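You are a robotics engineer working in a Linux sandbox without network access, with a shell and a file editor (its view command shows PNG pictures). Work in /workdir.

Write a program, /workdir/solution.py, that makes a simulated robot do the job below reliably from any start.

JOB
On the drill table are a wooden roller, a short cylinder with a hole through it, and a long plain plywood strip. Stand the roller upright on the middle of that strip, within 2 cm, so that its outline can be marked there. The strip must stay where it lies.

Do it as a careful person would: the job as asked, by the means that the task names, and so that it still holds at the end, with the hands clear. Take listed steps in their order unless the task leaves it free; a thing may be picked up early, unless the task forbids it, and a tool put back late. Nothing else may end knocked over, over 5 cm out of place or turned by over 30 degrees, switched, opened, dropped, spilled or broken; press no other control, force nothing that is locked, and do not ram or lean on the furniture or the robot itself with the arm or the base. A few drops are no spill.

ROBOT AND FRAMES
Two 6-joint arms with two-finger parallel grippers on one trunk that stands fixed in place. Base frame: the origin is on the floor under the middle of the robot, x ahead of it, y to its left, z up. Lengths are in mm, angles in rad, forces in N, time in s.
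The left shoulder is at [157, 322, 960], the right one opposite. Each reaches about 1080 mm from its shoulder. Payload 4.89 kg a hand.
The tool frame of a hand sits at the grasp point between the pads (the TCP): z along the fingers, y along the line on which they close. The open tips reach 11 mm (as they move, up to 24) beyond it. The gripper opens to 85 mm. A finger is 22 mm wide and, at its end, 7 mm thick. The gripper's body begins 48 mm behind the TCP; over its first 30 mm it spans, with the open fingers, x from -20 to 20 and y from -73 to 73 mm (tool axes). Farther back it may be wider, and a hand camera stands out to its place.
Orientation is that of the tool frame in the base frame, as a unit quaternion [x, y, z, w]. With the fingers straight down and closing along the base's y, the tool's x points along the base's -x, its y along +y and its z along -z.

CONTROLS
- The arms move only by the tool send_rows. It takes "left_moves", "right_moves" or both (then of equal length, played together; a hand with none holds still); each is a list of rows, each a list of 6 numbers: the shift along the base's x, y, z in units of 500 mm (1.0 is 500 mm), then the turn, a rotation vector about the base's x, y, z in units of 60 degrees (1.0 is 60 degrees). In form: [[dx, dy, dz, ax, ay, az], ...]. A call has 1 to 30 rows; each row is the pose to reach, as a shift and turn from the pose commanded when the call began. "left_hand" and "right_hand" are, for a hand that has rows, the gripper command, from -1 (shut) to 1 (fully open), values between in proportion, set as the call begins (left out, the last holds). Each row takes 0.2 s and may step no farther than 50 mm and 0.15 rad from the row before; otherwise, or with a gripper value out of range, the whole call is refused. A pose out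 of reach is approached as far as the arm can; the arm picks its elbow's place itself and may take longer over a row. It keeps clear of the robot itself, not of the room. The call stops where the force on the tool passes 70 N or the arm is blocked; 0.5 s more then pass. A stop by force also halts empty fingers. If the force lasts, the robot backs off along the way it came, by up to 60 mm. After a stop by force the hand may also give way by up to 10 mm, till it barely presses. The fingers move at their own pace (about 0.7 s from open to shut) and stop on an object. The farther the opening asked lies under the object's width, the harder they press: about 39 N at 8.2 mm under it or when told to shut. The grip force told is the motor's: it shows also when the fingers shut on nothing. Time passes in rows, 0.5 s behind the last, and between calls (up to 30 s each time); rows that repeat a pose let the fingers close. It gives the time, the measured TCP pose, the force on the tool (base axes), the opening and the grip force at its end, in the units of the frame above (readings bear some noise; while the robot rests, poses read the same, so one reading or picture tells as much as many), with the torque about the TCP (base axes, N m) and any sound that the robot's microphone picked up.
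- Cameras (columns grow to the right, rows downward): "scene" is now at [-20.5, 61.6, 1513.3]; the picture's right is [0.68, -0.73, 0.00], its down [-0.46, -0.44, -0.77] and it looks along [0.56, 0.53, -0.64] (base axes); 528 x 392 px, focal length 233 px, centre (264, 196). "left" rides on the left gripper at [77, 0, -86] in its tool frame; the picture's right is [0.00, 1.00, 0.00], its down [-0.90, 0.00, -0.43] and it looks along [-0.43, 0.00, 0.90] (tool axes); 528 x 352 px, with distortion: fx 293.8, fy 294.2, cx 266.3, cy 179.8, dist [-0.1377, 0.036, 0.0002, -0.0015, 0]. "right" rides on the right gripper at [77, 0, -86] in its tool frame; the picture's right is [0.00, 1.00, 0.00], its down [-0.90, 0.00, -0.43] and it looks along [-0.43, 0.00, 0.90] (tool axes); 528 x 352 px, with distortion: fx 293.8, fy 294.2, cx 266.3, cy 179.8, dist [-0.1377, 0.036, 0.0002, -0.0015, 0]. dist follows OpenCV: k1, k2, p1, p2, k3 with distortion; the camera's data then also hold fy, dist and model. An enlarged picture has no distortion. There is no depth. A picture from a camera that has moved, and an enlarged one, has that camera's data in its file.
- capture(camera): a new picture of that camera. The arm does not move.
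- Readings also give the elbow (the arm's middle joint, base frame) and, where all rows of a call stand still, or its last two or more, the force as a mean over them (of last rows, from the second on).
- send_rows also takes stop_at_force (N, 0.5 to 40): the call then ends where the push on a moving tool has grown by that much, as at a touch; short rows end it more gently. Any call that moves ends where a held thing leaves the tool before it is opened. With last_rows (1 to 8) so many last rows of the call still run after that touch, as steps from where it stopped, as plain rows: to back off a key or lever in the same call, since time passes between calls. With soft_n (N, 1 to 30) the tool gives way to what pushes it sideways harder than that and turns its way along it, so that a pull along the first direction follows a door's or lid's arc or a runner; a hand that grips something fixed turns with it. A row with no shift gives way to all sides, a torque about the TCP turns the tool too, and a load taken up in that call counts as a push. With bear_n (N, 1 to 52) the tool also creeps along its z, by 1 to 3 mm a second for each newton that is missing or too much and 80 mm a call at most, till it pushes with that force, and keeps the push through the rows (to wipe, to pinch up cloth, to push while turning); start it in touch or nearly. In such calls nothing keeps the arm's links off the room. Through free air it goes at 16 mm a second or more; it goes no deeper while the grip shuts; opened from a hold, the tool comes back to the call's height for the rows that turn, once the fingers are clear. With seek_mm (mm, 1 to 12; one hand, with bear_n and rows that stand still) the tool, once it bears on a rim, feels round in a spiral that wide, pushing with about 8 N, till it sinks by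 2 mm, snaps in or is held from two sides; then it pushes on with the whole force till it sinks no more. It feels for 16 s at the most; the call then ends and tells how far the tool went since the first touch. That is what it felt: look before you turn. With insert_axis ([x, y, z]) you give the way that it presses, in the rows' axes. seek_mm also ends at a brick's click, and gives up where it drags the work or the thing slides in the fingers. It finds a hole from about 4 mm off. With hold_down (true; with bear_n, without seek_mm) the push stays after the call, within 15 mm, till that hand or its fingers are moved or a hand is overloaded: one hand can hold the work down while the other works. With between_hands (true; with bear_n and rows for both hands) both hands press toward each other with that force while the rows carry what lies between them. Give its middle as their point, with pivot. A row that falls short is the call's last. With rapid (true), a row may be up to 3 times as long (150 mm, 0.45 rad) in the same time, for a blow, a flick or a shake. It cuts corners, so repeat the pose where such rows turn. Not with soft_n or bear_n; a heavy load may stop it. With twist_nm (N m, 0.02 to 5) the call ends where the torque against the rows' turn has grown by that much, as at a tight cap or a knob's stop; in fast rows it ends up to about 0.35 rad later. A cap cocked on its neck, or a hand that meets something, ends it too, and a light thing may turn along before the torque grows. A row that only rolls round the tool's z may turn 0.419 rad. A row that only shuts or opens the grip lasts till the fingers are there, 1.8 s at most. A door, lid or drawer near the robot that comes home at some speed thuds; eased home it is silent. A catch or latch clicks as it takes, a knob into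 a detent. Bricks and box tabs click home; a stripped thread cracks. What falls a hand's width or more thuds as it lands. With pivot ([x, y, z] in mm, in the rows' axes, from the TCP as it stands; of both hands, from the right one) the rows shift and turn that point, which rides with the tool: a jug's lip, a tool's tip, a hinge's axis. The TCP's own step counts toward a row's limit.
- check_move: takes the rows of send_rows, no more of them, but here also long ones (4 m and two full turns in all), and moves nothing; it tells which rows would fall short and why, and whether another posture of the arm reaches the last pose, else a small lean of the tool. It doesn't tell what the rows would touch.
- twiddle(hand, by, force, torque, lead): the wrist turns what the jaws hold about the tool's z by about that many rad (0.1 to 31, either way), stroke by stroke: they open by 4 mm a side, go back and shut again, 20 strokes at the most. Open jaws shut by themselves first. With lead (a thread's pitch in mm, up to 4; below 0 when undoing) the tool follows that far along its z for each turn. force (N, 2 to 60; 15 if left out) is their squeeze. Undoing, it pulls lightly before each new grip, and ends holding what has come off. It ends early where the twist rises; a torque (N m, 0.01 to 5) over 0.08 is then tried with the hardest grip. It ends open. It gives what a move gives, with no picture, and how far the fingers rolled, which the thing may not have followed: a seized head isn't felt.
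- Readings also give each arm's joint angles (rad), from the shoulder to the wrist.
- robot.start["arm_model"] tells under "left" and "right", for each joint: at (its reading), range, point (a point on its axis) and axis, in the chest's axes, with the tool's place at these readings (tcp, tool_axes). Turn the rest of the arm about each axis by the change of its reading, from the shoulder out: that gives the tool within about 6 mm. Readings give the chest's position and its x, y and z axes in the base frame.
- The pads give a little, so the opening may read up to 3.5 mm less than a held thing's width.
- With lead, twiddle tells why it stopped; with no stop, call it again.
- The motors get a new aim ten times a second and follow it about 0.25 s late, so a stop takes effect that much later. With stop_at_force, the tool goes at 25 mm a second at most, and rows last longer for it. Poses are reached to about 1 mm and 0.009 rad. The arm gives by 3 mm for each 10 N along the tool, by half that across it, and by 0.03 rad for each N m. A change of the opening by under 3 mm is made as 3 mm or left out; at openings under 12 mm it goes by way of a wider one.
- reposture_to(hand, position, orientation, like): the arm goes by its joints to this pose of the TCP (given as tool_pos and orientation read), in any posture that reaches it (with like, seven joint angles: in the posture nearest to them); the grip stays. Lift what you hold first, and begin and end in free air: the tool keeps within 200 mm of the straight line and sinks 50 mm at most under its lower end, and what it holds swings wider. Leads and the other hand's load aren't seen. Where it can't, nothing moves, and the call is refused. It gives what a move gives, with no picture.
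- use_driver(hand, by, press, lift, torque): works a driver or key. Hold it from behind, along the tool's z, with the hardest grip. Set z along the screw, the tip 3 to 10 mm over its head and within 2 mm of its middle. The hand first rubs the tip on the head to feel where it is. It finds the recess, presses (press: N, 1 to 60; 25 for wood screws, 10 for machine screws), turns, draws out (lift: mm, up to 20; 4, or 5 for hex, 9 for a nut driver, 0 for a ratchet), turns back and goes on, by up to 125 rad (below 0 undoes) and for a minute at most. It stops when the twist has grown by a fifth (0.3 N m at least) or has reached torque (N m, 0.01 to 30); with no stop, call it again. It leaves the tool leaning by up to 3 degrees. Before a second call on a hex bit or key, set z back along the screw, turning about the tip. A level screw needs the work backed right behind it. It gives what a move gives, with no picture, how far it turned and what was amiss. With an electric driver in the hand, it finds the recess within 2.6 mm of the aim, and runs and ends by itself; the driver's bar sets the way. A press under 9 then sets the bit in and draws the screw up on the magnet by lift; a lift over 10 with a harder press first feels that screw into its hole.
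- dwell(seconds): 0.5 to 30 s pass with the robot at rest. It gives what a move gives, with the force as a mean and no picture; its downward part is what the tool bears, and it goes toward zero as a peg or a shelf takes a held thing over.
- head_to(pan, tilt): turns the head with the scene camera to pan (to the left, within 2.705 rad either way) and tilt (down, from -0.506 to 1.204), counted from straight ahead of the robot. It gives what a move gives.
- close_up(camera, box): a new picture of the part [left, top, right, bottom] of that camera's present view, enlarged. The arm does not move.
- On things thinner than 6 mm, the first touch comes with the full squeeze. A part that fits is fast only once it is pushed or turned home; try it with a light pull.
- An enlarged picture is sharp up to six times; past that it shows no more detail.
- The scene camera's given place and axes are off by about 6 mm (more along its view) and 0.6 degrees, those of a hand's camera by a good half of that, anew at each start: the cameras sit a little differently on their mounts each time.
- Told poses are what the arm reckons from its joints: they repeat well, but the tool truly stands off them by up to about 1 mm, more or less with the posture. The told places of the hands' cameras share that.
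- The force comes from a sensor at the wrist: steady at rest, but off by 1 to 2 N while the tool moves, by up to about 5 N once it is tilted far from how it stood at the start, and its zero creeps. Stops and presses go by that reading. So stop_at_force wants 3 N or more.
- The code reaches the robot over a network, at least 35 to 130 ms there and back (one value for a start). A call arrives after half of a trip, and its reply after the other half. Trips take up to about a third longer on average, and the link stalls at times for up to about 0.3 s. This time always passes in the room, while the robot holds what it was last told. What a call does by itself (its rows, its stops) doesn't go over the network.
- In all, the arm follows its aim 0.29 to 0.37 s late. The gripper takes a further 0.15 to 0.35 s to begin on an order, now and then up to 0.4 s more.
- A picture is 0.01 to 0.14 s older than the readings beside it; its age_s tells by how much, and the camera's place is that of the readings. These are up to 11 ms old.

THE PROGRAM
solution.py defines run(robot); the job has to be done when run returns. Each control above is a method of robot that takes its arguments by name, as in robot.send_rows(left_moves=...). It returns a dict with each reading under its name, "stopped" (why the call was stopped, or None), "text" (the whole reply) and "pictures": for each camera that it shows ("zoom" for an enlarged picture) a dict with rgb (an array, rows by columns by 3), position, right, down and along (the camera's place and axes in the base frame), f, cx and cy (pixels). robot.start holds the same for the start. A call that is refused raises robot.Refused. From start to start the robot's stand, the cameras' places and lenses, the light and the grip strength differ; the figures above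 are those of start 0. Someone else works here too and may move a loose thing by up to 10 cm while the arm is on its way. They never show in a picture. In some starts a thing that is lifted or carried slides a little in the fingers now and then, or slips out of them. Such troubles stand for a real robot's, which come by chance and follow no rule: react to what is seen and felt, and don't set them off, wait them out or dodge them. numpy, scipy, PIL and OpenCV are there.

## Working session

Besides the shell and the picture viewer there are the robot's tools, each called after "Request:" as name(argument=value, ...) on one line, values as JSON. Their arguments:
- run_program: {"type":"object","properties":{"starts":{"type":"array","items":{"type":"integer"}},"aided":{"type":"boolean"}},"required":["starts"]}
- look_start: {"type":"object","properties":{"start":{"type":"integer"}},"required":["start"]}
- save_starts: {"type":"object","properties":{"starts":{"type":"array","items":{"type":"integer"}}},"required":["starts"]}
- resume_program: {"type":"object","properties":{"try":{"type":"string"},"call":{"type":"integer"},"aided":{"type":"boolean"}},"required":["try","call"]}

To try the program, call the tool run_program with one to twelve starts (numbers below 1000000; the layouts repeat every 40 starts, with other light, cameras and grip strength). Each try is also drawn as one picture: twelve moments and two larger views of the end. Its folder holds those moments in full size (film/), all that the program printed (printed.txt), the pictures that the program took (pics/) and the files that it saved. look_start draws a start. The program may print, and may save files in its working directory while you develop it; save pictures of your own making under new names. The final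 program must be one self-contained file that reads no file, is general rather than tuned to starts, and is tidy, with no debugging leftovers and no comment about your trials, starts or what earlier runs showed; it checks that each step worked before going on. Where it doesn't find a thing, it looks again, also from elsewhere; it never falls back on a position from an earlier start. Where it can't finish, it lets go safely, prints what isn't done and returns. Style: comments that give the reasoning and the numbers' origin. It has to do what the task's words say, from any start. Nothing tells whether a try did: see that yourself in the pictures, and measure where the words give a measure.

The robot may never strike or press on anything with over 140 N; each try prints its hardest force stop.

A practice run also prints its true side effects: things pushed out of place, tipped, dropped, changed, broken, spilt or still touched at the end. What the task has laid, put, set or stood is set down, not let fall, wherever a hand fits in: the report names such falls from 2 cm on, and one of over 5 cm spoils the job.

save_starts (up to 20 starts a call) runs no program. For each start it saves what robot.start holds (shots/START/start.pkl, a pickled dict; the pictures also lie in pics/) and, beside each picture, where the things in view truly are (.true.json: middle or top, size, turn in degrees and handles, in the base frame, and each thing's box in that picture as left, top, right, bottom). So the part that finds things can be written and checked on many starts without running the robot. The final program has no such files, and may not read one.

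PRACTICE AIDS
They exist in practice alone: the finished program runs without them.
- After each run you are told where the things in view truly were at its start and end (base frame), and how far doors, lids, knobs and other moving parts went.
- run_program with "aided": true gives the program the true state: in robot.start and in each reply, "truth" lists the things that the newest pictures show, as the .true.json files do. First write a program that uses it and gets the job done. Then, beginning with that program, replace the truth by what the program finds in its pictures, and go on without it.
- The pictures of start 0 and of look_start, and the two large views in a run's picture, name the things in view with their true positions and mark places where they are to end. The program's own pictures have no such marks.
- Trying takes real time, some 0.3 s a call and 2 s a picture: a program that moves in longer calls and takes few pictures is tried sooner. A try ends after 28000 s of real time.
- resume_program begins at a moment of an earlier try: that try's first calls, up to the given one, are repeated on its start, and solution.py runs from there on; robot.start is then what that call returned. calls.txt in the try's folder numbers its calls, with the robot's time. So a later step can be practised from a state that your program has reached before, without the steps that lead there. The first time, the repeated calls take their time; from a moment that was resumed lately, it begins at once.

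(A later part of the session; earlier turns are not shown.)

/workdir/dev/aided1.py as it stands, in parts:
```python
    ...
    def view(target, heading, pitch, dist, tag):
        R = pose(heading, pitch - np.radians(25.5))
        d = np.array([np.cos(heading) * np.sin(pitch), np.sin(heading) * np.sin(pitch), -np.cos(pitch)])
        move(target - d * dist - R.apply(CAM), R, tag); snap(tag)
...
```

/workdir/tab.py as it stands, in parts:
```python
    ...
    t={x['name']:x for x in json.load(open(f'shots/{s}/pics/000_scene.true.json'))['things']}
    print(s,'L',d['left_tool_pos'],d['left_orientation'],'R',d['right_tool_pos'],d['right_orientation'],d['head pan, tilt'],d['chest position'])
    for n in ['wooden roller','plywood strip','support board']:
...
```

```bash
cd /workdir; cp solution.py dev/aided2.py; for s in 3 4 6 7 8 9 10 11 12 13; do echo == $s $(grep -E '^(grip|carry)' runs/004_start$s/trace.txt | sed -E 's/.* w ([0-9.]+) .*in (\[[^]]*\]) ([0-9]+) .*/w\1 \2 t\3;/' | head -4) $(grep -E '^pre' runs/004_start$s/trace.txt | sed -E 's/.*ro (\[[^]]*\]).*/\1/'); done
```

```text
== 3 w34.1 [0. 0. 3.] t0; w34.1 [-0. 0. 3.] t1; w34.1 [-0. 1. 2.] t1; w34.1 [1. 0. 3.] t0; [660. 330. 855.]
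== 4 w34.1 [ 0. -0. 1.] t0; w34.1 [ 0. -0. 1.] t0; w34.1 [1. 1. 2.] t0; w34.1 [0. 0. 2.] t0; [ 771. -304. 855.]
== 6 w34.1 [ 1. -0. 2.] t0; w34.1 [ 1. -1. 2.] t0; w34.1 [0. 0. 2.] t0; w34.1 [ 0. -0. 2.] t0; [660. 330. 855.]
== 7 w34.1 [-0. -0. 2.] t0; w34.1 [ 1. -0. 2.] t0; w34.1 [ 0. -0. 2.] t0; w34.1 [-0. -0. 2.] t0; [ 771. -304. 855.]
== 8 w32.6 [-2. -1. 1.] t1; w32.6 [-2. -0. 1.] t1; w32.6 [-1. -0. 1.] t1; w32.6 [-1. 0. 1.] t1; [ 740. -209. 855.] [ 740. -209. 855.]
== 9 w34.0 [-0. 0. 3.] t0; w34.0 [0. 0. 2.] t0; w34.0 [-0. -0. 3.] t0; w34.0 [ 0. -0. 3.] t0; [660. 330. 855.]
== 10 w34.0 [0. 0. 2.] t0; w34.0 [0. 0. 2.] t0; w34.0 [ 1. -1. 3.] t0; w34.0 [-0. -1. 3.] t0; [ 771. -304. 855.]
== 11 w34.0 [-0. 0. 3.] t0; w34.0 [-0. -1. 2.] t1; w34.0 [-1. 0. 2.] t1; w34.0 [-1. -1. 3.] t1; [ 735. -269. 855.]
== 12 w33.9 [ 0. -0. 2.] t0; w33.9 [ 0. -0. 3.] t0; w33.9 [ 1. -0. 2.] t0; w33.9 [-0. -0. 3.] t0; [660. 330. 855.]
== 13 w34.6 [-0. 0. 2.] t0; w34.6 [-0. 0. 2.] t0; w34.6 [-1. 0. 2.] t0; w34.6 [-1. -0. 1.] t0; [ 769. -248. 855.] [ 769. -248. 855.]
```

```bash
cd /workdir; cat > dev/data.py <<'E'
import pickle,glob,numpy as np
def logs(pat='runs/*/log.pkl'):
    for f in sorted(glob.glob('/workdir/'+pat)):
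        yield f.split('/')[-2], pickle.load(open(f,'rb'))
E
cat > dev/look1.py <<'E'
import sys; sys.path.insert(0,'dev')
from data import *
from PIL import Image
tag=sys.argv[1]
ims=[[e for e in L if e['tag']==tag][0]['pic']['rgb'] for n,L in logs()]
h,w=ims[0].shape[:2]
W=Image.new('RGB',(w*4,h*((len(ims)+3)//4)))
for k,i in enumerate(ims): W.paste(Image.fromarray(i),(w*(k%4),h*(k//4)))
W.save('pics/a.png')
E
python3 dev/look1.py endR; cp pics/a.png pics/b.png; python3 dev/look1.py scene3
```

```text
(no output)
```

View /workdir/pics/a.png

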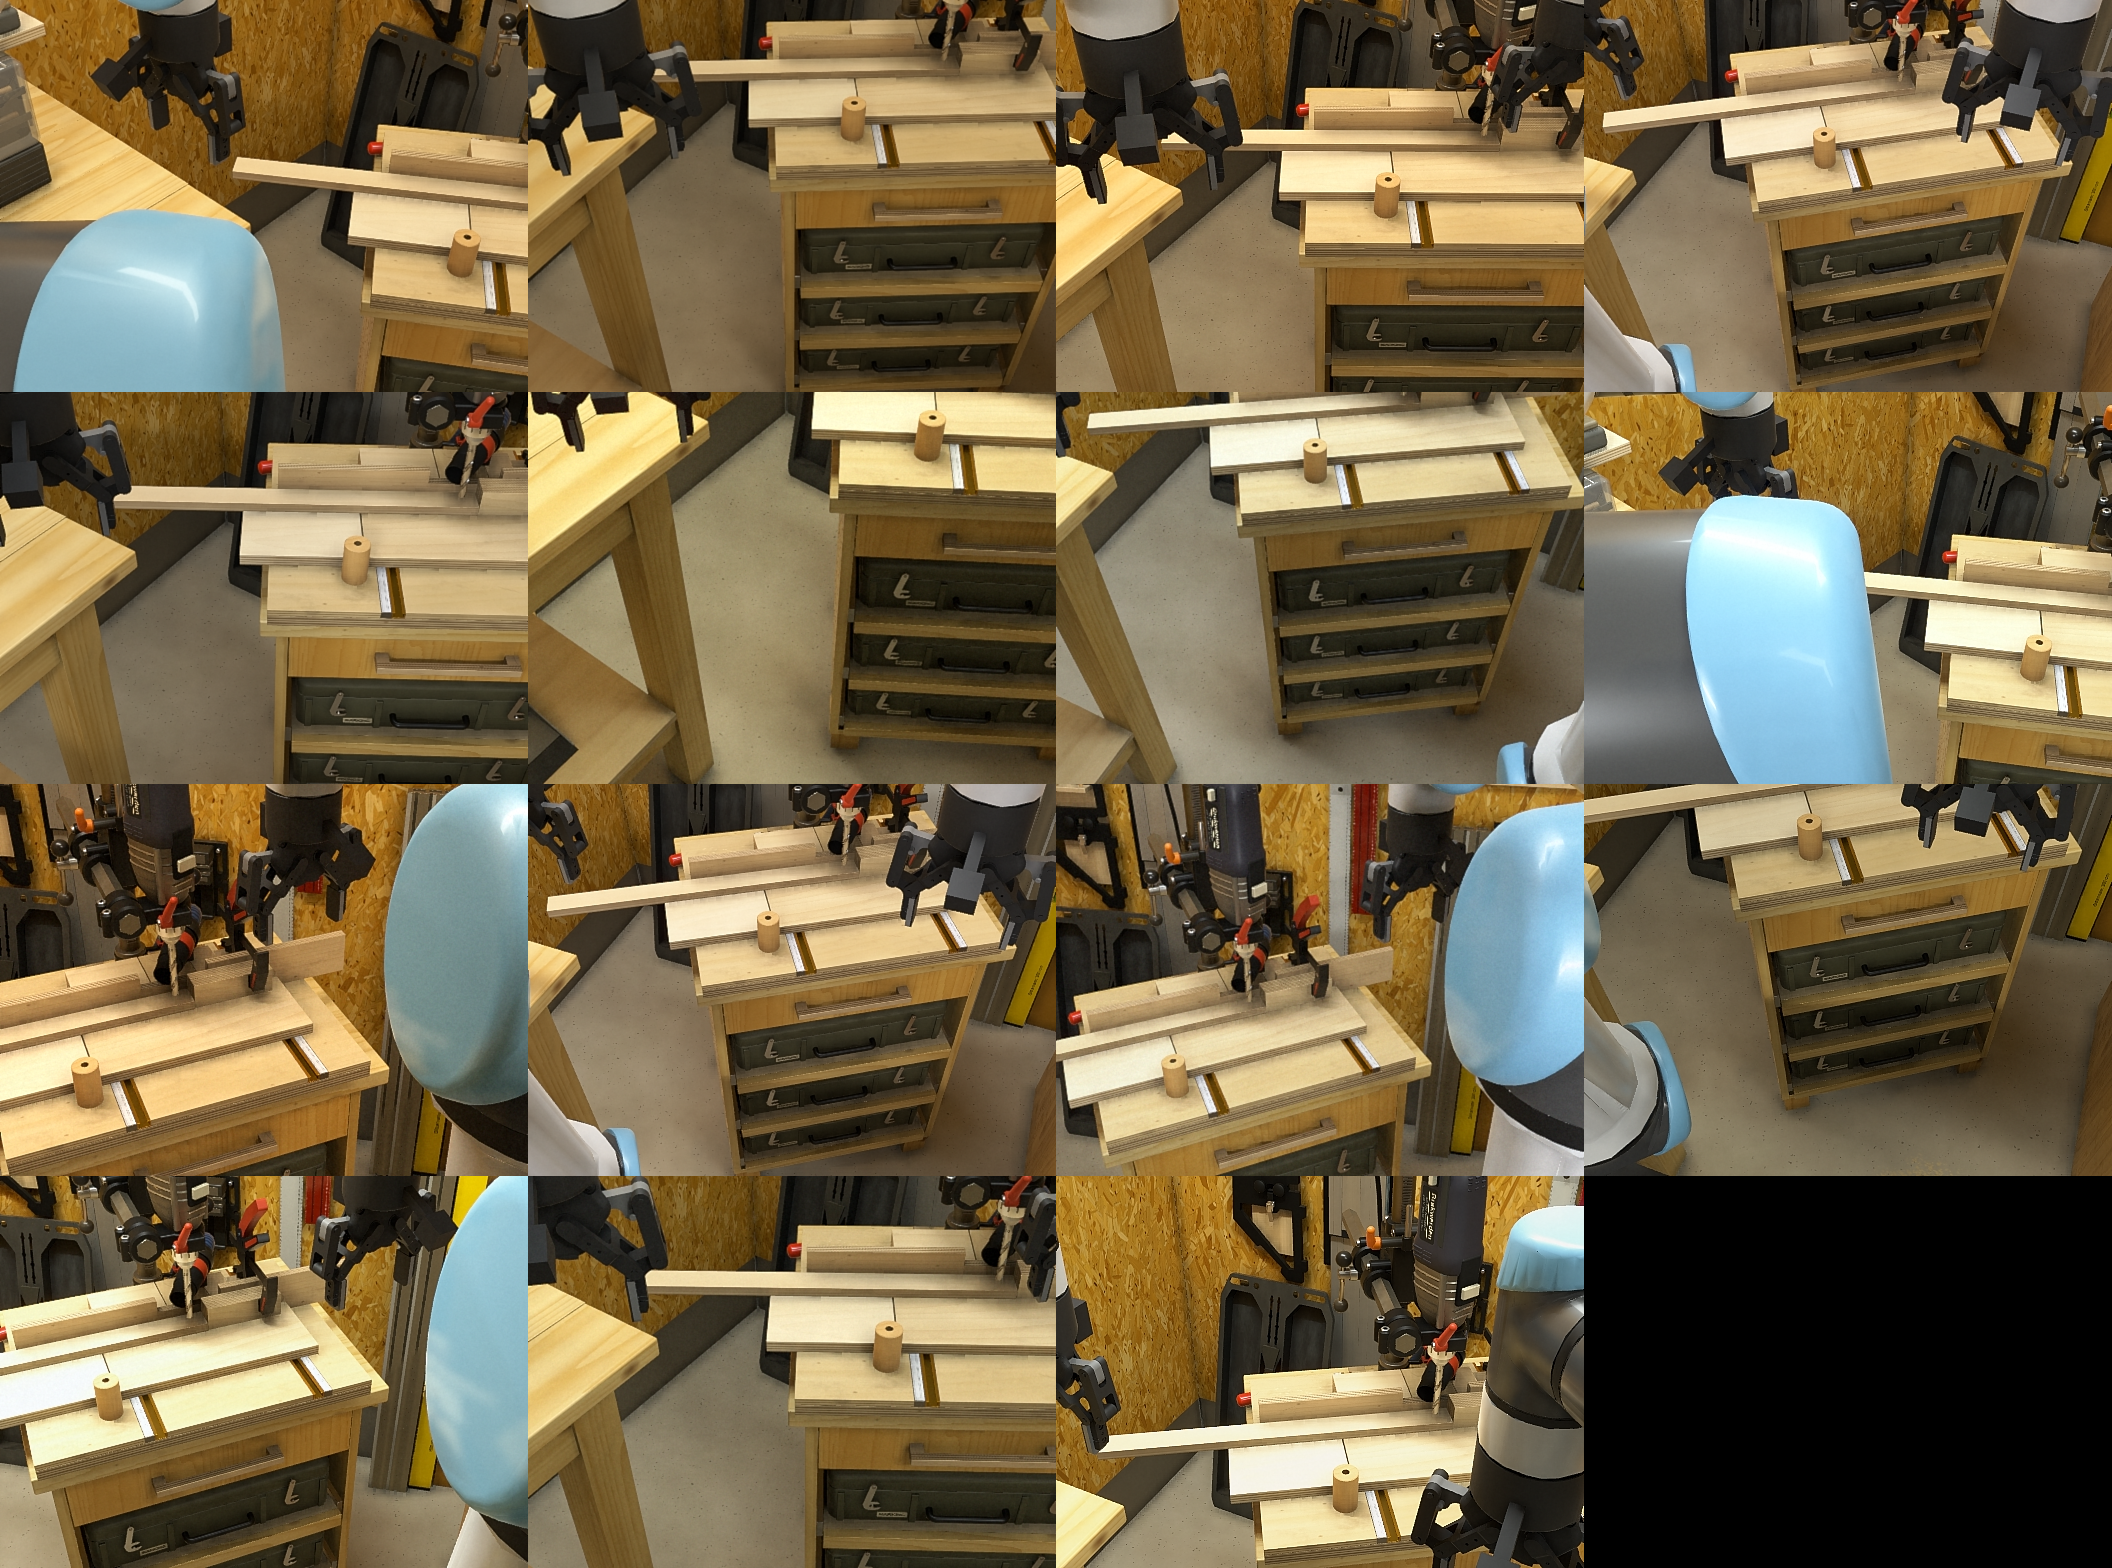

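View /workdir/pics/b.png

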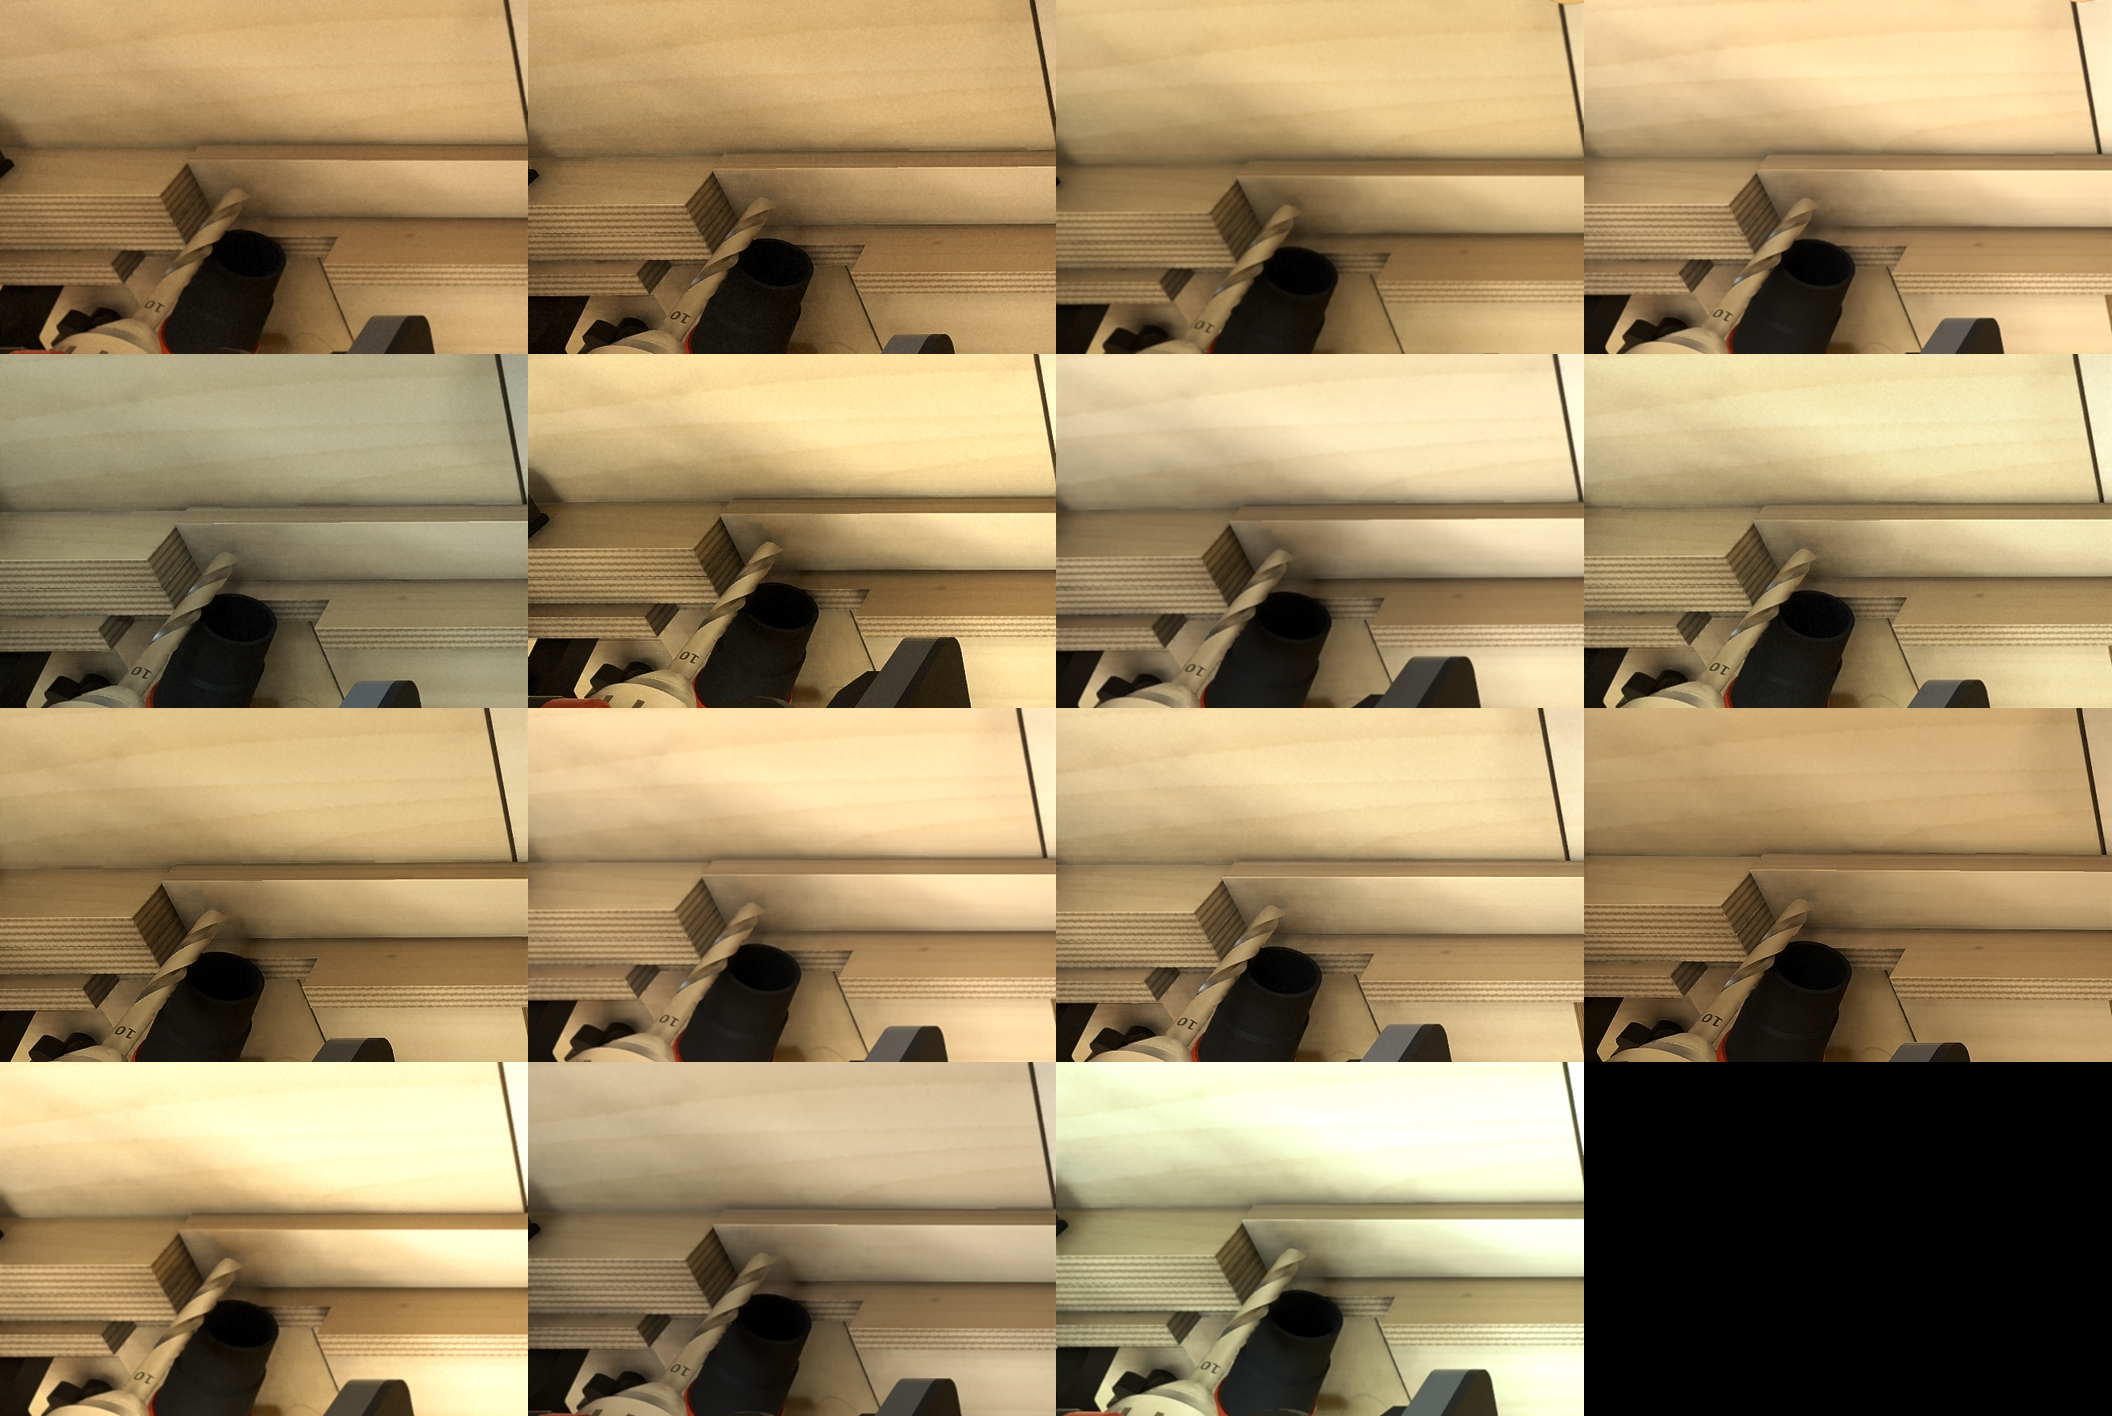

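```bash
cd /workdir; cat > dev/vis.py <<'E'
import cv2
import numpy as np
from scipy import ndimage

ROLLER_R, ROLLER_H, BORE_R = 17.5, 60.0, 5.0
STRIP_L, STRIP_W, STRIP_T = 533.0, 38.0, 15.0
UP = np.array([0.0, 0.0, 1.0])


def unit(v):
    return v / np.maximum(np.linalg.norm(v, axis=-1, keepdims=True), 1e-9)


def level(angle):
    """Horizontal unit vector(s) at this angle from the base's x."""
    return np.stack([np.cos(angle), np.sin(angle), np.zeros_like(angle)], -1)


class View:
    """One picture with its camera. Works on log colours, in which exposure and colour cast are mere offsets."""

    def __init__(self, pic):
        self.pos = np.asarray(pic['position'], float)
        self.axes = np.array([pic['right'], pic['down'], pic['along']], float)
        self.focal = np.array([pic['f'], pic.get('fy', pic['f'])], float)
        self.centre = np.array([pic['cx'], pic['cy']], float) - 0.5
        self.dist = np.asarray(pic['dist'], float) if pic.get('dist') is not None else np.zeros(5)
        red, green, blue = np.log(np.asarray(pic['rgb'], np.float32) + 20).transpose(2, 0, 1)
        self.light = (red + green + blue) / 3
        self.tones = np.dstack([self.light, 0.7 * (red - blue), 1.5 * (red - green)])
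        self.size = np.array(self.light.shape[::-1])
        self._edges = {}

    def project(self, points):
        p = (points - self.pos) @ self.axes.T
        x, y = (p[..., i] / np.maximum(p[..., 2], 1.0) for i in (0, 1))
        k1, k2, p1, p2, k3 = self.dist
        r2 = np.minimum(x * x + y * y, 2.0)
        gain = 1 + r2 * (k1 + r2 * (k2 + r2 * k3))
        return np.stack([x * gain + 2 * p1 * x * y + p2 * (r2 + 2 * x * x),
                         y * gain + 2 * p2 * x * y + p1 * (r2 + 2 * y * y)], -1) * self.focal + self.centre

    def rays(self, pixels):
        flat = ((np.reshape(pixels, (-1, 1, 2)) - self.centre) / self.focal).astype(float)
        xy = cv2.undistortPoints(flat, np.eye(3), self.dist).reshape(-1, 2)
        return unit(np.c_[xy, np.ones(len(xy))] @ self.axes)

    def on_plane(self, pixels, z):
        rays = self.rays(pixels)
        return self.pos + rays * ((z - self.pos[2]) / np.minimum(rays[:, 2], -0.05))[:, None]

    def inside(self, pixels, margin=1):
        return np.all((pixels >= margin) & (pixels <= self.size - 1 - margin), axis=-1)

    @staticmethod
    def sample(image, pixels):
        """Values at an (n, m, 2) array of pixels; 0 outside the picture."""
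        return cv2.remap(image, pixels.astype(np.float32), None, cv2.INTER_LINEAR, borderValue=0)

    def edges(self, blur):
        """Edge direction as a doubled-angle vector; its length saturates at 1, so faint edges count too."""
        if blur not in self._edges:
            smooth = cv2.GaussianBlur(self.tones, (0, 0), blur)
            gx, gy = (cv2.Sobel(smooth, cv2.CV_32F, *d, scale=1 / 8) for d in ((1, 0), (0, 1)))
            xx, yy, xy = (gx * gx).sum(2), (gy * gy).sum(2), (gx * gy).sum(2)
            power = xx + yy + 1e-12
            strength = np.sqrt(power) / (np.sqrt(power) + 0.02 / blur)
            self._edges[blur] = np.dstack([xx - yy, 2 * xy]) * (strength / power)[..., None]
        return self._edges[blur]


def outline_score(view, centres, axes, blur):
    """How well the picture shows the roller at each of these poses: about 0 for nothing, up to 1."""
    centres, axes = np.broadcast_arrays(np.atleast_2d(centres), np.atleast_2d(axes))
    if len(centres) > 4000:
        return np.concatenate([outline_score(view, centres[i:i + 4000], axes[i:i + 4000], blur)
                               for i in range(0, len(centres), 4000)])
    sight = view.pos - centres
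    along = (sight * axes).sum(1)
    a = axes * np.where(along < 0, -1, 1)[:, None]
    along = np.abs(along)
    aside = sight - a * along[:, None]
    e1 = unit(aside + 1e-6)
    e2 = np.cross(a, e1)
    graze = np.arccos(np.minimum(ROLLER_R / np.maximum(np.linalg.norm(aside, axis=1), 1e-6), 1))[:, None]
    facing = np.clip((along - ROLLER_H / 2) / np.linalg.norm(sight, axis=1) / 0.25, 0, 1)[:, None]

    def curve(radius, angle, height):
        angle, height = np.broadcast_arrays(angle, height)
        return view.project(centres[:, None] + a[:, None] * height[..., None] + radius * (
            e1[:, None] * np.cos(angle)[..., None] + e2[:, None] * np.sin(angle)[..., None]))

    end = np.full_like(graze, ROLLER_H / 2)
    front, back = graze * np.linspace(-1, 1, 13), graze + (2 * np.pi - 2 * graze) * np.linspace(0, 1, 15)
    length = np.linspace(-1, 1, 9) * end
    parts = [(curve(ROLLER_R, front, end), 1), (curve(ROLLER_R, back, end), facing),
             (curve(ROLLER_R, front, -end), 1), (curve(BORE_R, np.linspace(0, 2 * np.pi, 13), end), 2 * facing),
             (curve(ROLLER_R, graze, length), 1), (curve(ROLLER_R, -graze, length), 1)]
    mid = np.concatenate([(c[:, 1:] + c[:, :-1]) / 2 for c, _ in parts], 1)
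    step = np.concatenate([np.diff(c, axis=1) for c, _ in parts], 1)
    span = np.linalg.norm(step, axis=2) + 1e-9
    weight = span * np.concatenate([np.ones((len(c), c.shape[1] - 1)) * w for c, w in parts], 1)
    tx, ty = step[..., 0] / span, step[..., 1] / span
    seen = view.sample(view.edges(blur), mid)
    match = seen[..., 0] * (ty * ty - tx * tx) - seen[..., 1] * 2 * tx * ty
    return (match * weight).sum(1) / weight.sum(1)


def climb(score, start, spread, rounds=8, tries=120):
    """Maximise a vectorised score near start by sampling round the best so far in a shrinking cloud."""
    rng = np.random.default_rng(0)
    best, shape = np.asarray(start, float), np.diag(np.asarray(spread, float))
    for _ in range(rounds):
        cloud = np.vstack([best, best + rng.standard_normal((tries, len(best))) @ shape])
        values = score(cloud)
        elite = cloud[np.argsort(-values)[:tries // 8]]
        cover = 0.6 * np.cov((elite - best).T) + 0.6 * np.outer(*[elite.mean(0) - best] * 2) + 0.2 * shape.T @ shape
        best, shape = elite[0], np.linalg.cholesky(cover + 1e-12 * np.eye(len(best))).T
    return best, values.max()


def dark_spots(view, sizes, count):
    """Pixels of small spots that are darker than their surroundings on every side, as the bore is."""
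    spots = []
    for size in sizes:
        smooth = cv2.GaussianBlur(view.light, (0, 0), max(0.6, size * 0.35))
        ring = np.zeros((2 * int(2.1 * size + 1) + 1,) * 2, np.uint8)
        cv2.circle(ring, (len(ring) // 2,) * 2, int(round(2.1 * size)), 1)
        spots.append(cv2.erode(smooth, ring) - smooth)
    depth = np.max(spots, 0)
    rows, cols = np.nonzero((depth == ndimage.maximum_filter(depth, 7)) & (depth > 0.12))
    order = np.argsort(-depth[rows, cols])[:count]
    return np.c_[cols, rows][order].astype(float)


def standing_rollers(view, near, far):
    """(score, centre) of upright rollers between near and far mm from the camera, best first."""
    ranges = np.exp(np.arange(np.log(near), np.log(far), 0.03))
    spots = dark_spots(view, view.focal[0] * BORE_R / np.geomspace(near, far, 4), 60)
    if not len(spots):
        return []
    centres = view.pos + view.rays(spots)[:, None] * ranges[:, None] - UP * ROLLER_H / 2
    scores = outline_score(view, centres.reshape(-1, 3), UP, 1.5).reshape(len(spots), -1)
    found = []
    for i in np.argsort(-scores.max(1))[:4]:
        centre = centres[i, scores[i].argmax()]
        reach = np.linalg.norm(centre - view.pos)
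        ray = (centre - view.pos) / reach
        frame = np.array([unit(np.cross(ray, view.axes[1])), unit(np.cross(ray, view.axes[0])), ray])
        pixel = reach / view.focal[0]
        shift, score = climb(lambda s: outline_score(view, centre + s @ frame, UP, 1.0), np.zeros(3),
                             [pixel, pixel, 0.03 * reach])
        found.append((score, centre + shift @ frame))
    return sorted(found, key=lambda f: -f[0])
E
cat > dev/t1.py <<'E'
import sys,time; sys.path.insert(0,'dev')
from data import *; from vis import *
np.set_printoptions(precision=1,suppress=True,linewidth=200)
rng={'scene3':(600,1700),'v1':(300,600),'v2':(300,600),'v3':(250,550),'pre':(110,300),'end':(250,550),'up':(110,300)}
res={}
for n,L in logs():
    for e in L:
        if e['tag'] in rng:
            t=e['truth']['wooden roller']
            if t['tilt']>10: continue
            t0=time.time(); v=View(e['pic']); f=standing_rollers(v,*rng[e['tag']])
            c=np.array(t['centre'])
            ray=unit(c-v.pos); err=f[0][1]-c
            oth=[s for s,p in f[1:] if np.linalg.norm(np.cross(p-f[0][1],ray))>15]
            res.setdefault(e['tag'],[]).append([f[0][0],max(oth+[0]),err@ray,np.linalg.norm(np.cross(err,ray)),time.time()-t0])
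for k,r in res.items():
    r=np.array(r); print(k); print(' score',(r[:,0]*100).astype(int)); print(' other',(r[:,1]*100).astype(int)); print(' depth',r[:,2]); print(' lat',r[:,3],' t',r[:,4].mean())
E
python3 dev/t1.py
```

```text
scene3
 score [75 71 74 71 73 74 73 72 76 71 70 72 69 75 71]
 other [44 40 46 38 37 34 44 34 44 38 46 42 44 44 40]
 depth [38.1  3.5 34.1 40.  26.2  6.6 20.9 38.4 27.9 40.  15.5 22.  16.4 21.1 27.8]
 lat [ 1.2  7.6  8.9  8.1  0.4  5.1  9.8  4.7  4.8  8.1  5.4 10.6  1.4  4.1 11.2]  t 0.101644500096639
v1
 score [73 74 74 70 73 71 71 72 73 70 69 72 63 75 70]
 other [41 49 40 45 48 46 50 42 46 45 47 41 44 52 42]
 depth [16.1 14.4 17.7 20.1  9.8 16.8 13.4 11.5  6.1 20.1 21.6  0.8  8.4 20.9 11.1]
 lat [1.6 4.9 7.8 5.5 2.1 6.4 2.3 3.  2.6 5.5 7.  3.  2.7 3.  5. ]  t 0.08928004900614421
v2
 score [74 75 76 69 74 75 76 70 75 68 74 75 68 76 70]
 other [29 38 44 31 34 33 34 36 32 31 34 29 40 39 40]
 depth [21.1 13.4 16.1 29.6  4.4 18.4 11.  17.7 11.  32.3 22.6  6.6 20.5 19.7 18.7]
 lat [1.6 5.  7.7 4.9 1.7 6.3 3.1 2.8 3.5 5.3 7.3 3.3 3.1 2.6 5.5]  t 0.08641136487325032
v3
 score [74 75 75 72 73 72 73 71 72 72 68 75 67 75 69]
 other [43 37 40 39 40 41 41 39 41 43 40 44 40 45 41]
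 depth [15.2  9.8 10.2 20.3  8.8 18.5 11.3 10.6  5.3 21.3 24.6  7.5 15.7 18.5 11.3]
 lat [1.8 3.8 7.3 3.5 1.3 6.2 3.4 2.  4.3 3.7 5.3 5.  3.2 4.3 4.6]  t 0.08938007354736328
pre
 score [73 64 73 78 77 76 70 78 72 71 80 78 72 69 72 75 79 77 77]
 other [35 37 34 30 31 31 29 36 36 35 27 38 34 38 32 25 38 39 27]
 depth [ 6.5  0.4  5.7  7.5  9.5 -3.2 -3.7  8.4  3.1  1.1 -3.9 -3.6 10.1 10.7 -7.8  4.   9.1 10.5  2.8]
 lat [1.5 3.  7.3 5.7 4.  3.  2.5 6.5 3.2 2.2 1.9 2.3 3.9 5.6 2.1 2.6 3.8 1.3 3.9]  t 0.08589439643056769
up
 score [39 69 71 71 73 73 70 71 71 72 68 73 72 74]
 other [29 37 35 28 33 35 36 35 32 34 37 37 37 35]
 depth [-148.5    3.8    2.1    1.7   11.5   -1.5    3.3   -1.6   10.8   10.4   -5.7    1.7    8.5    3.3]
 lat [243.3   2.3   7.2   2.1   6.    3.6   1.4   2.1   3.7   5.6   2.4   3.2   1.2   3.7]  t 0.08597876344408308
end
 score [76 75 72 74 72 70 72 75 69 74 75 67 75 67]
 other [37 37 39 38 41 46 39 42 40 42 39 41 41 41]
 depth [ 2.7 14.1 14.1 10.8 18.1 13.8 14.2  7.3 31.4 20.3  6.3 16.5 21.6 15.2]
 lat [1.5 4.1 7.2 2.2 7.8 2.6 2.  2.2 5.  7.5 1.9 2.2 1.  4.5]  t 0.09033795765468053
```

```bash
cd /workdir; cat > dev/t2.py <<'E'
import sys,time; sys.path.insert(0,'dev')
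from data import *; from vis import *
from scipy.spatial.transform import Rotation as Rot
ims=[]
for n,L in list(logs())[:6]:
    e=[e for e in L if e['tag']=='pre'][0]; h=e['cam']; v=View(e['pic'])
    R=Rot.from_quat(e['read'][h+'_orientation']); p=np.array(e['read'][h+'_tool_pos']); w=e['read'][h+'_width']/2
    print(n,R.inv().apply(v.pos-p).round(1),w)
    S=5
    im=cv2.resize(np.clip((e['pic']['rgb']/255.)**0.6*255,0,255).astype(np.uint8),None,fx=S,fy=S,interpolation=cv2.INTER_CUBIC)
    for s in (-1,1):
        pts=np.array([[-11,s*w,-26],[-11,s*w,11],[11,s*w,11],[11,s*(w+7),11],[11,s*(w+7),-26],[11,s*w,-26],[11,s*w,11]],float)
        uv=(v.project(R.apply(pts)+p)+.5)*S
        cv2.polylines(im,[uv.astype(np.int32)],False,(0,255,0),1)
    ims.append(np.hstack([im[205*S:345*S,85*S:195*S],im[205*S:345*S,340*S:450*S]]))
cv2.imwrite('pics/a.png',cv2.resize(np.vstack([np.hstack(ims[0:2]),np.hstack(ims[2:4])]),None,fx=.75,fy=.75,interpolation=cv2.INTER_AREA)[...,::-1])
E
python3 dev/t2.py
```

```text
003_start0 [ 76.4   0.6 -85.5] 42.6
003_start1 [ 77.7   0.6 -84.9] 42.5
003_start2 [ 75.7  -0.1 -84.8] 42.5
003_start3 [ 76.1   0.1 -85.9] 42.6
003_start5 [ 77.8   0.2 -85.5] 42.55
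004_start10 [ 77.   -0.1 -84.1] 42.65
```

View /workdir/pics/a.png

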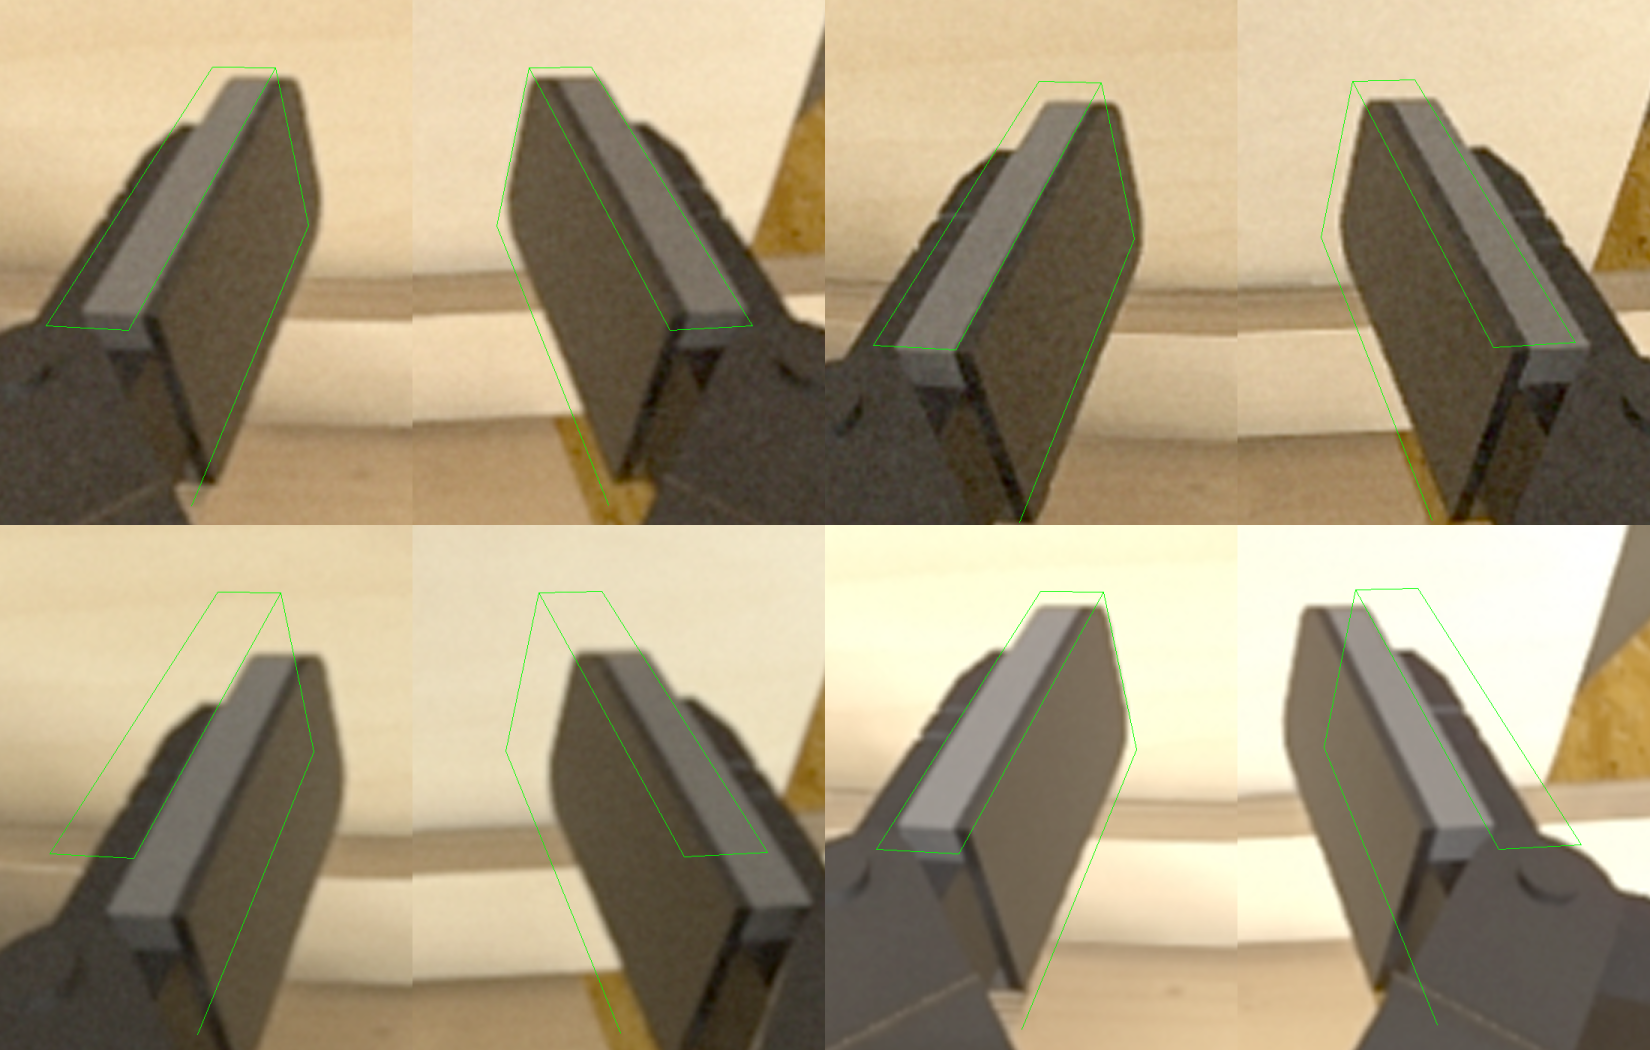

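```bash
cd /workdir; cat >> dev/vis.py <<'E'


def mount_error(shots, opening):
    """Where the hand camera truly sits, as a shift in the tool frame from its told place, or None.

    shots: (view, tcp, rotation) with the fingers open. The pads' edges are at known places in the tool frame
    (22 mm wide, 7 mm thick, tips 11 mm beyond the TCP), so their shift in the picture is the mount's error.
    """
    y, lines = opening / 2, []
    for side in (-1, 1):
        lines += [np.array(pair, float) * [1, side, 1] for pair in (
            [[11, y + 1, 11], [11, y + 6, 11]], [[9, y, 11], [-5, y, 11]], [[-11, y, 5], [-11, y, -8]],
            [[-11, y, -8], [-11, y, -22]], [[11, y + 7, 10], [11, y + 7, 3]], [[11, y + 7, 3], [11, y + 7, -22]])]
    lines = np.array([np.linspace(a, b, 6) for a, b in lines])

    def score(shifts, blur):
        total = 0
        for view, tcp, turn in shots:
            pixels = view.project(tcp + (lines - shifts[:, None, None]) @ turn.as_matrix().T)
            mid = ((pixels[:, :, 1:] + pixels[:, :, :-1]) / 2).reshape(len(shifts), -1, 2)
            tx, ty = unit(np.diff(pixels, axis=2)).reshape(len(shifts), -1, 2).transpose(2, 0, 1)
            seen = view.sample(view.edges(blur), mid)
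            total = total + (seen[..., 0] * (ty * ty - tx * tx) - seen[..., 1] * 2 * tx * ty).mean(1)
        return total / len(shots)

    grid = np.mgrid[-12:12.1:1.5, -10:10.1:1, -12:12.1:1.5].reshape(3, -1).T
    start = grid[score(grid, 1.5).argmax()]
    shift, value = climb(lambda s: score(s, 1.0), start, [1, 1, 1])
    return shift, value
E
cat > dev/t3.py <<'E'
import sys,time; sys.path.insert(0,'dev')
from data import *; import vis; from vis import *
from scipy.spatial.transform import Rotation as Rot
np.set_printoptions(precision=1,suppress=True,linewidth=200)
def shot(e):
    h=e['cam']; return View(e['pic']),np.array(e['read'][h+'_tool_pos']),Rot.from_quat(e['read'][h+'_orientation'])
allres=[]
for n,L in logs():
    E={t:[e for e in L if e['tag']==t][0] for t in ('v1','v2','v3','pre')}
    S={t:shot(e) for t,e in E.items()}
    w=E['v1']['read'][E['v1']['cam']+'_width']
    t0=time.time()
    d,val=mount_error([S['v1'],S['v2']],w); t0=time.time()-t0
    d2,val2=mount_error([S['pre']],w)
    out=[]
    for t in S:
        v,p,R=S[t]; v.pos=v.pos+R.apply(d)
        c=np.array(E[t]['truth']['wooden roller']['centre'])
        f=standing_rollers(v,*( (110,300) if t=='pre' else (280,600)))[0]
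        ray=unit(c-v.pos); err=f[1]-c
        out+=[100*(err@ray)/np.linalg.norm(c-v.pos), err@v.axes[0], err@np.cross(ray,v.axes[0])]
    c=np.array(E['v1']['truth']['wooden roller']['centre'])
    b,s=climb(lambda x:sum(outline_score(S[t][0],x,UP,1.0) for t in ('v1','v2','v3'))/3,c,[3,3,3])
    out+=list(S['v3'][2].inv().apply(b-c))
    allres.append(out)
    print(n,d,round(val,2),d2-d,round(val2,2),np.array(out))
print(np.mean(allres,0)); print(np.std(allres,0),t0)
E
python3 dev/t3.py
```

```text
003_start0 [ 0.7 -1.1  1. ] 0.59 [ 0.5 -0.3 -1.6] 0.86 [ 4.   0.5 -1.5  5.   0.6 -1.3  4.5 -2.6 -0.6  3.6  0.2 -1.7  0.5  0.4  3.3]
003_start1 [ 1.  -1.9  2.6] 0.71 [-0.3  0.4 -0.7] 0.88 [ 4.   2.9 -1.   4.   3.  -1.6  3.7 -0.5 -1.2  1.2  1.  -2.4  1.5  2.7  0.6]
003_start2 [ 3.7 -4.1  4.7] 0.68 [ 0.5 -0.2 -0.5] 0.84 [ 5.2  1.5  0.2  4.8  1.3  0.5  4.3 -1.6  0.7  4.4  1.  -0.2 -0.8  1.5  2.6]
003_start3 [ 4.3  3.2 -5.7] 0.67 [ 0.6 -0.1  1. ] 0.87 [ 3.3 -2.2 -1.6  5.7 -1.4 -1.2  3.5 -3.7 -1.1  0.9 -0.5 -0.9  1.1 -1.7  3.9]
003_start5 [-2.5 -1.7  5.4] 0.69 [ 0.2  0.1 -1.2] 0.84 [ 3.8  0.3  0.8  2.5 -0.1  0.6  3.9 -2.6  0.8  1.1 -0.4 -1.3 -0.9  0.3  2. ]
004_start10 [-2.   0.9 -7.3] 0.7 [ 0.6 -0.5 -0.7] 0.86 [ 2.5  2.2 -2.   2.6  1.8 -2.4  2.9  0.3 -1.9  1.5  1.2 -1.5  1.7  2.   3.6]
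004_start11 [-4.6 -0.4  3. ] 0.69 [0.1 0.2 1.1] 0.85 [ 4.4  1.1  1.8  3.9  0.5  0.9  4.5 -2.4  1.1  4.4  0.9  0.1 -1.3  1.1  1.5]
004_start12 [ 4.6  5.3 -3.6] 0.63 [-4.1 -2.9  5.2] 0.88 [ 1.6  2.4 -2.4  3.1  2.7 -2.5  1.8  1.1 -2.7 -2.2  3.1 -3.   2.3  3.5 -0.3]
004_start13 [-2.2  1.9  5.5] 0.66 [-0.5 -0.1 -0.2] 0.85 [ 3.   0.3 -1.5  4.2 -0.2 -1.8  3.  -2.5 -1.2  1.3 -0.4 -1.2  1.3 -0.2  1.7]
004_start3 [ 4.3  3.1 -5.6] 0.68 [0.3 0.2 0.7] 0.87 [ 3.3 -2.3 -1.6  6.4 -2.  -1.3  4.  -4.2 -1.   1.7 -0.8 -2.   1.2 -1.8  3.8]
004_start4 [ 1.6  5.5 -3.3] 0.68 [-0.2 -0.2 -0.4] 0.88 [ 4.3 -1.5  0.1  4.8 -1.9 -0.4  5.6 -5.2 -0.6  3.8  0.  -1.1  0.  -1.4  2.2]
004_start6 [-3.2  2.1  9.6] 0.63 [-0.  -0.5 -0.5] 0.88 [ 2.9  0.2 -2.5  3.9  0.7 -2.2  5.1 -2.5 -2.2  1.3  0.7 -2.7  1.4  0.9  3.8]
004_start7 [-2.6  1.1  2.1] 0.64 [ 0.7  0.4 -0. ] 0.84 [ 3.   1.9 -0.7  5.7  0.9 -1.1  5.6 -2.1 -0.8  3.9 -0.4 -0.7  1.3  1.4  0.6]
004_start8 [ 3.3  0.2 -3.1] 0.68 [0.6 0.4 0. ] 0.86 [ 4.   2.4 -0.2  3.9  2.2 -0.7  4.4 -0.9 -0.7  2.8 -0.1 -0.3  0.3  2.6  2.3]
004_start9 [ 2.   0.1 -4.3] 0.61 [-3.7 -2.8  6. ] 0.86 [ 1.6  3.3 -4.5  3.9  3.9 -4.7  2.5  0.4 -4.5 -1.   2.9 -2.7  4.3  3.9 -0.5]
[ 3.4  0.9 -1.1  4.3  0.8 -1.3  3.9 -1.9 -1.1  1.9  0.6 -1.5  0.9  1.   2.1]
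[1.  1.7 1.5 1.1 1.7 1.4 1.1 1.7 1.4 1.9 1.1 0.9 1.4 1.7 1.4] 0.126739501953125
```

```bash
cd /workdir; cat > dev/t4.py <<'E'
import sys,time; sys.path.insert(0,'dev')
from data import *; import vis; from vis import *
from scipy.spatial.transform import Rotation as Rot
np.set_printoptions(precision=3,suppress=True,linewidth=200)
def shot(e):
    h=e['cam']; return View(e['pic']),np.array(e['read'][h+'_tool_pos']),Rot.from_quat(e['read'][h+'_orientation'])
D=[]
for n,L in logs():
    E={t:[e for e in L if e['tag']==t][-1] for t in ('v1','v2','v3','pre')}
    S={t:shot(e) for t,e in E.items()}
    d,_=mount_error([S['pre']],85.1)
    for t in S:
        v,p,R=S[t]; v.pos=v.pos+R.apply(d)
        c=np.array(E[t]['truth']['wooden roller']['centre']); ray=unit(c-v.pos)
        fr=np.array([v.axes[0],np.cross(ray,v.axes[0])])
        D.append((t,v,c,fr))
def ev(tags):
    return np.mean([climb(lambda s:outline_score(v,c+s@fr,UP,1.0),[0,0],[1.5,1.5],rounds=3,tries=48)[1] for t,v,c,fr in D if t in tags])
for tags in (['pre'],['v2']):
  for name,vals in (('ROLLER_R',[16.5,16.75,17,17.25,17.5,17.75]),('BORE_R',[4,4.25,4.5,4.75,5,5.25]),('ROLLER_H',[56,58,60,62])):
    old=getattr(vis,name); r=[]
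    for x in vals: setattr(vis,name,x); r.append(ev(tags))
    setattr(vis,name,old); print(tags,name,vals,np.array(r))
n,L=list(logs())[2]
ims=[]
for t,v,c,fr in D[8:12]:
    uv=v.project(c); h=int(v.focal[0]*50/np.linalg.norm(c-v.pos)); x,y=uv.astype(int)
    e=v.edges(1.0); m=np.linalg.norm(e,axis=2)
    a=(v.light[y-h:y+h,x-h:x+h]-4)/1.6*255; b=m[y-h:y+h,x-h:x+h]*255
    ims.append(np.vstack([cv2.resize(np.clip(q,0,255).astype(np.uint8),(300,300),interpolation=cv2.INTER_NEAREST) for q in (a,b)]))
cv2.imwrite('pics/a.png',np.hstack(ims))
E
python3 dev/t4.py
```

```text
['pre'] ROLLER_R [16.5, 16.75, 17, 17.25, 17.5, 17.75] [0.725 0.731 0.728 0.721 0.705 0.676]
['pre'] BORE_R [4, 4.25, 4.5, 4.75, 5, 5.25] [0.666 0.679 0.69  0.699 0.705 0.71 ]
['pre'] ROLLER_H [56, 58, 60, 62] [0.724 0.719 0.705 0.685]
['v2'] ROLLER_R [16.5, 16.75, 17, 17.25, 17.5, 17.75] [0.737 0.736 0.731 0.723 0.712 0.699]
['v2'] BORE_R [4, 4.25, 4.5, 4.75, 5, 5.25] [0.699 0.703 0.706 0.709 0.712 0.715]
['v2'] ROLLER_H [56, 58, 60, 62] [0.716 0.715 0.712 0.708]
```

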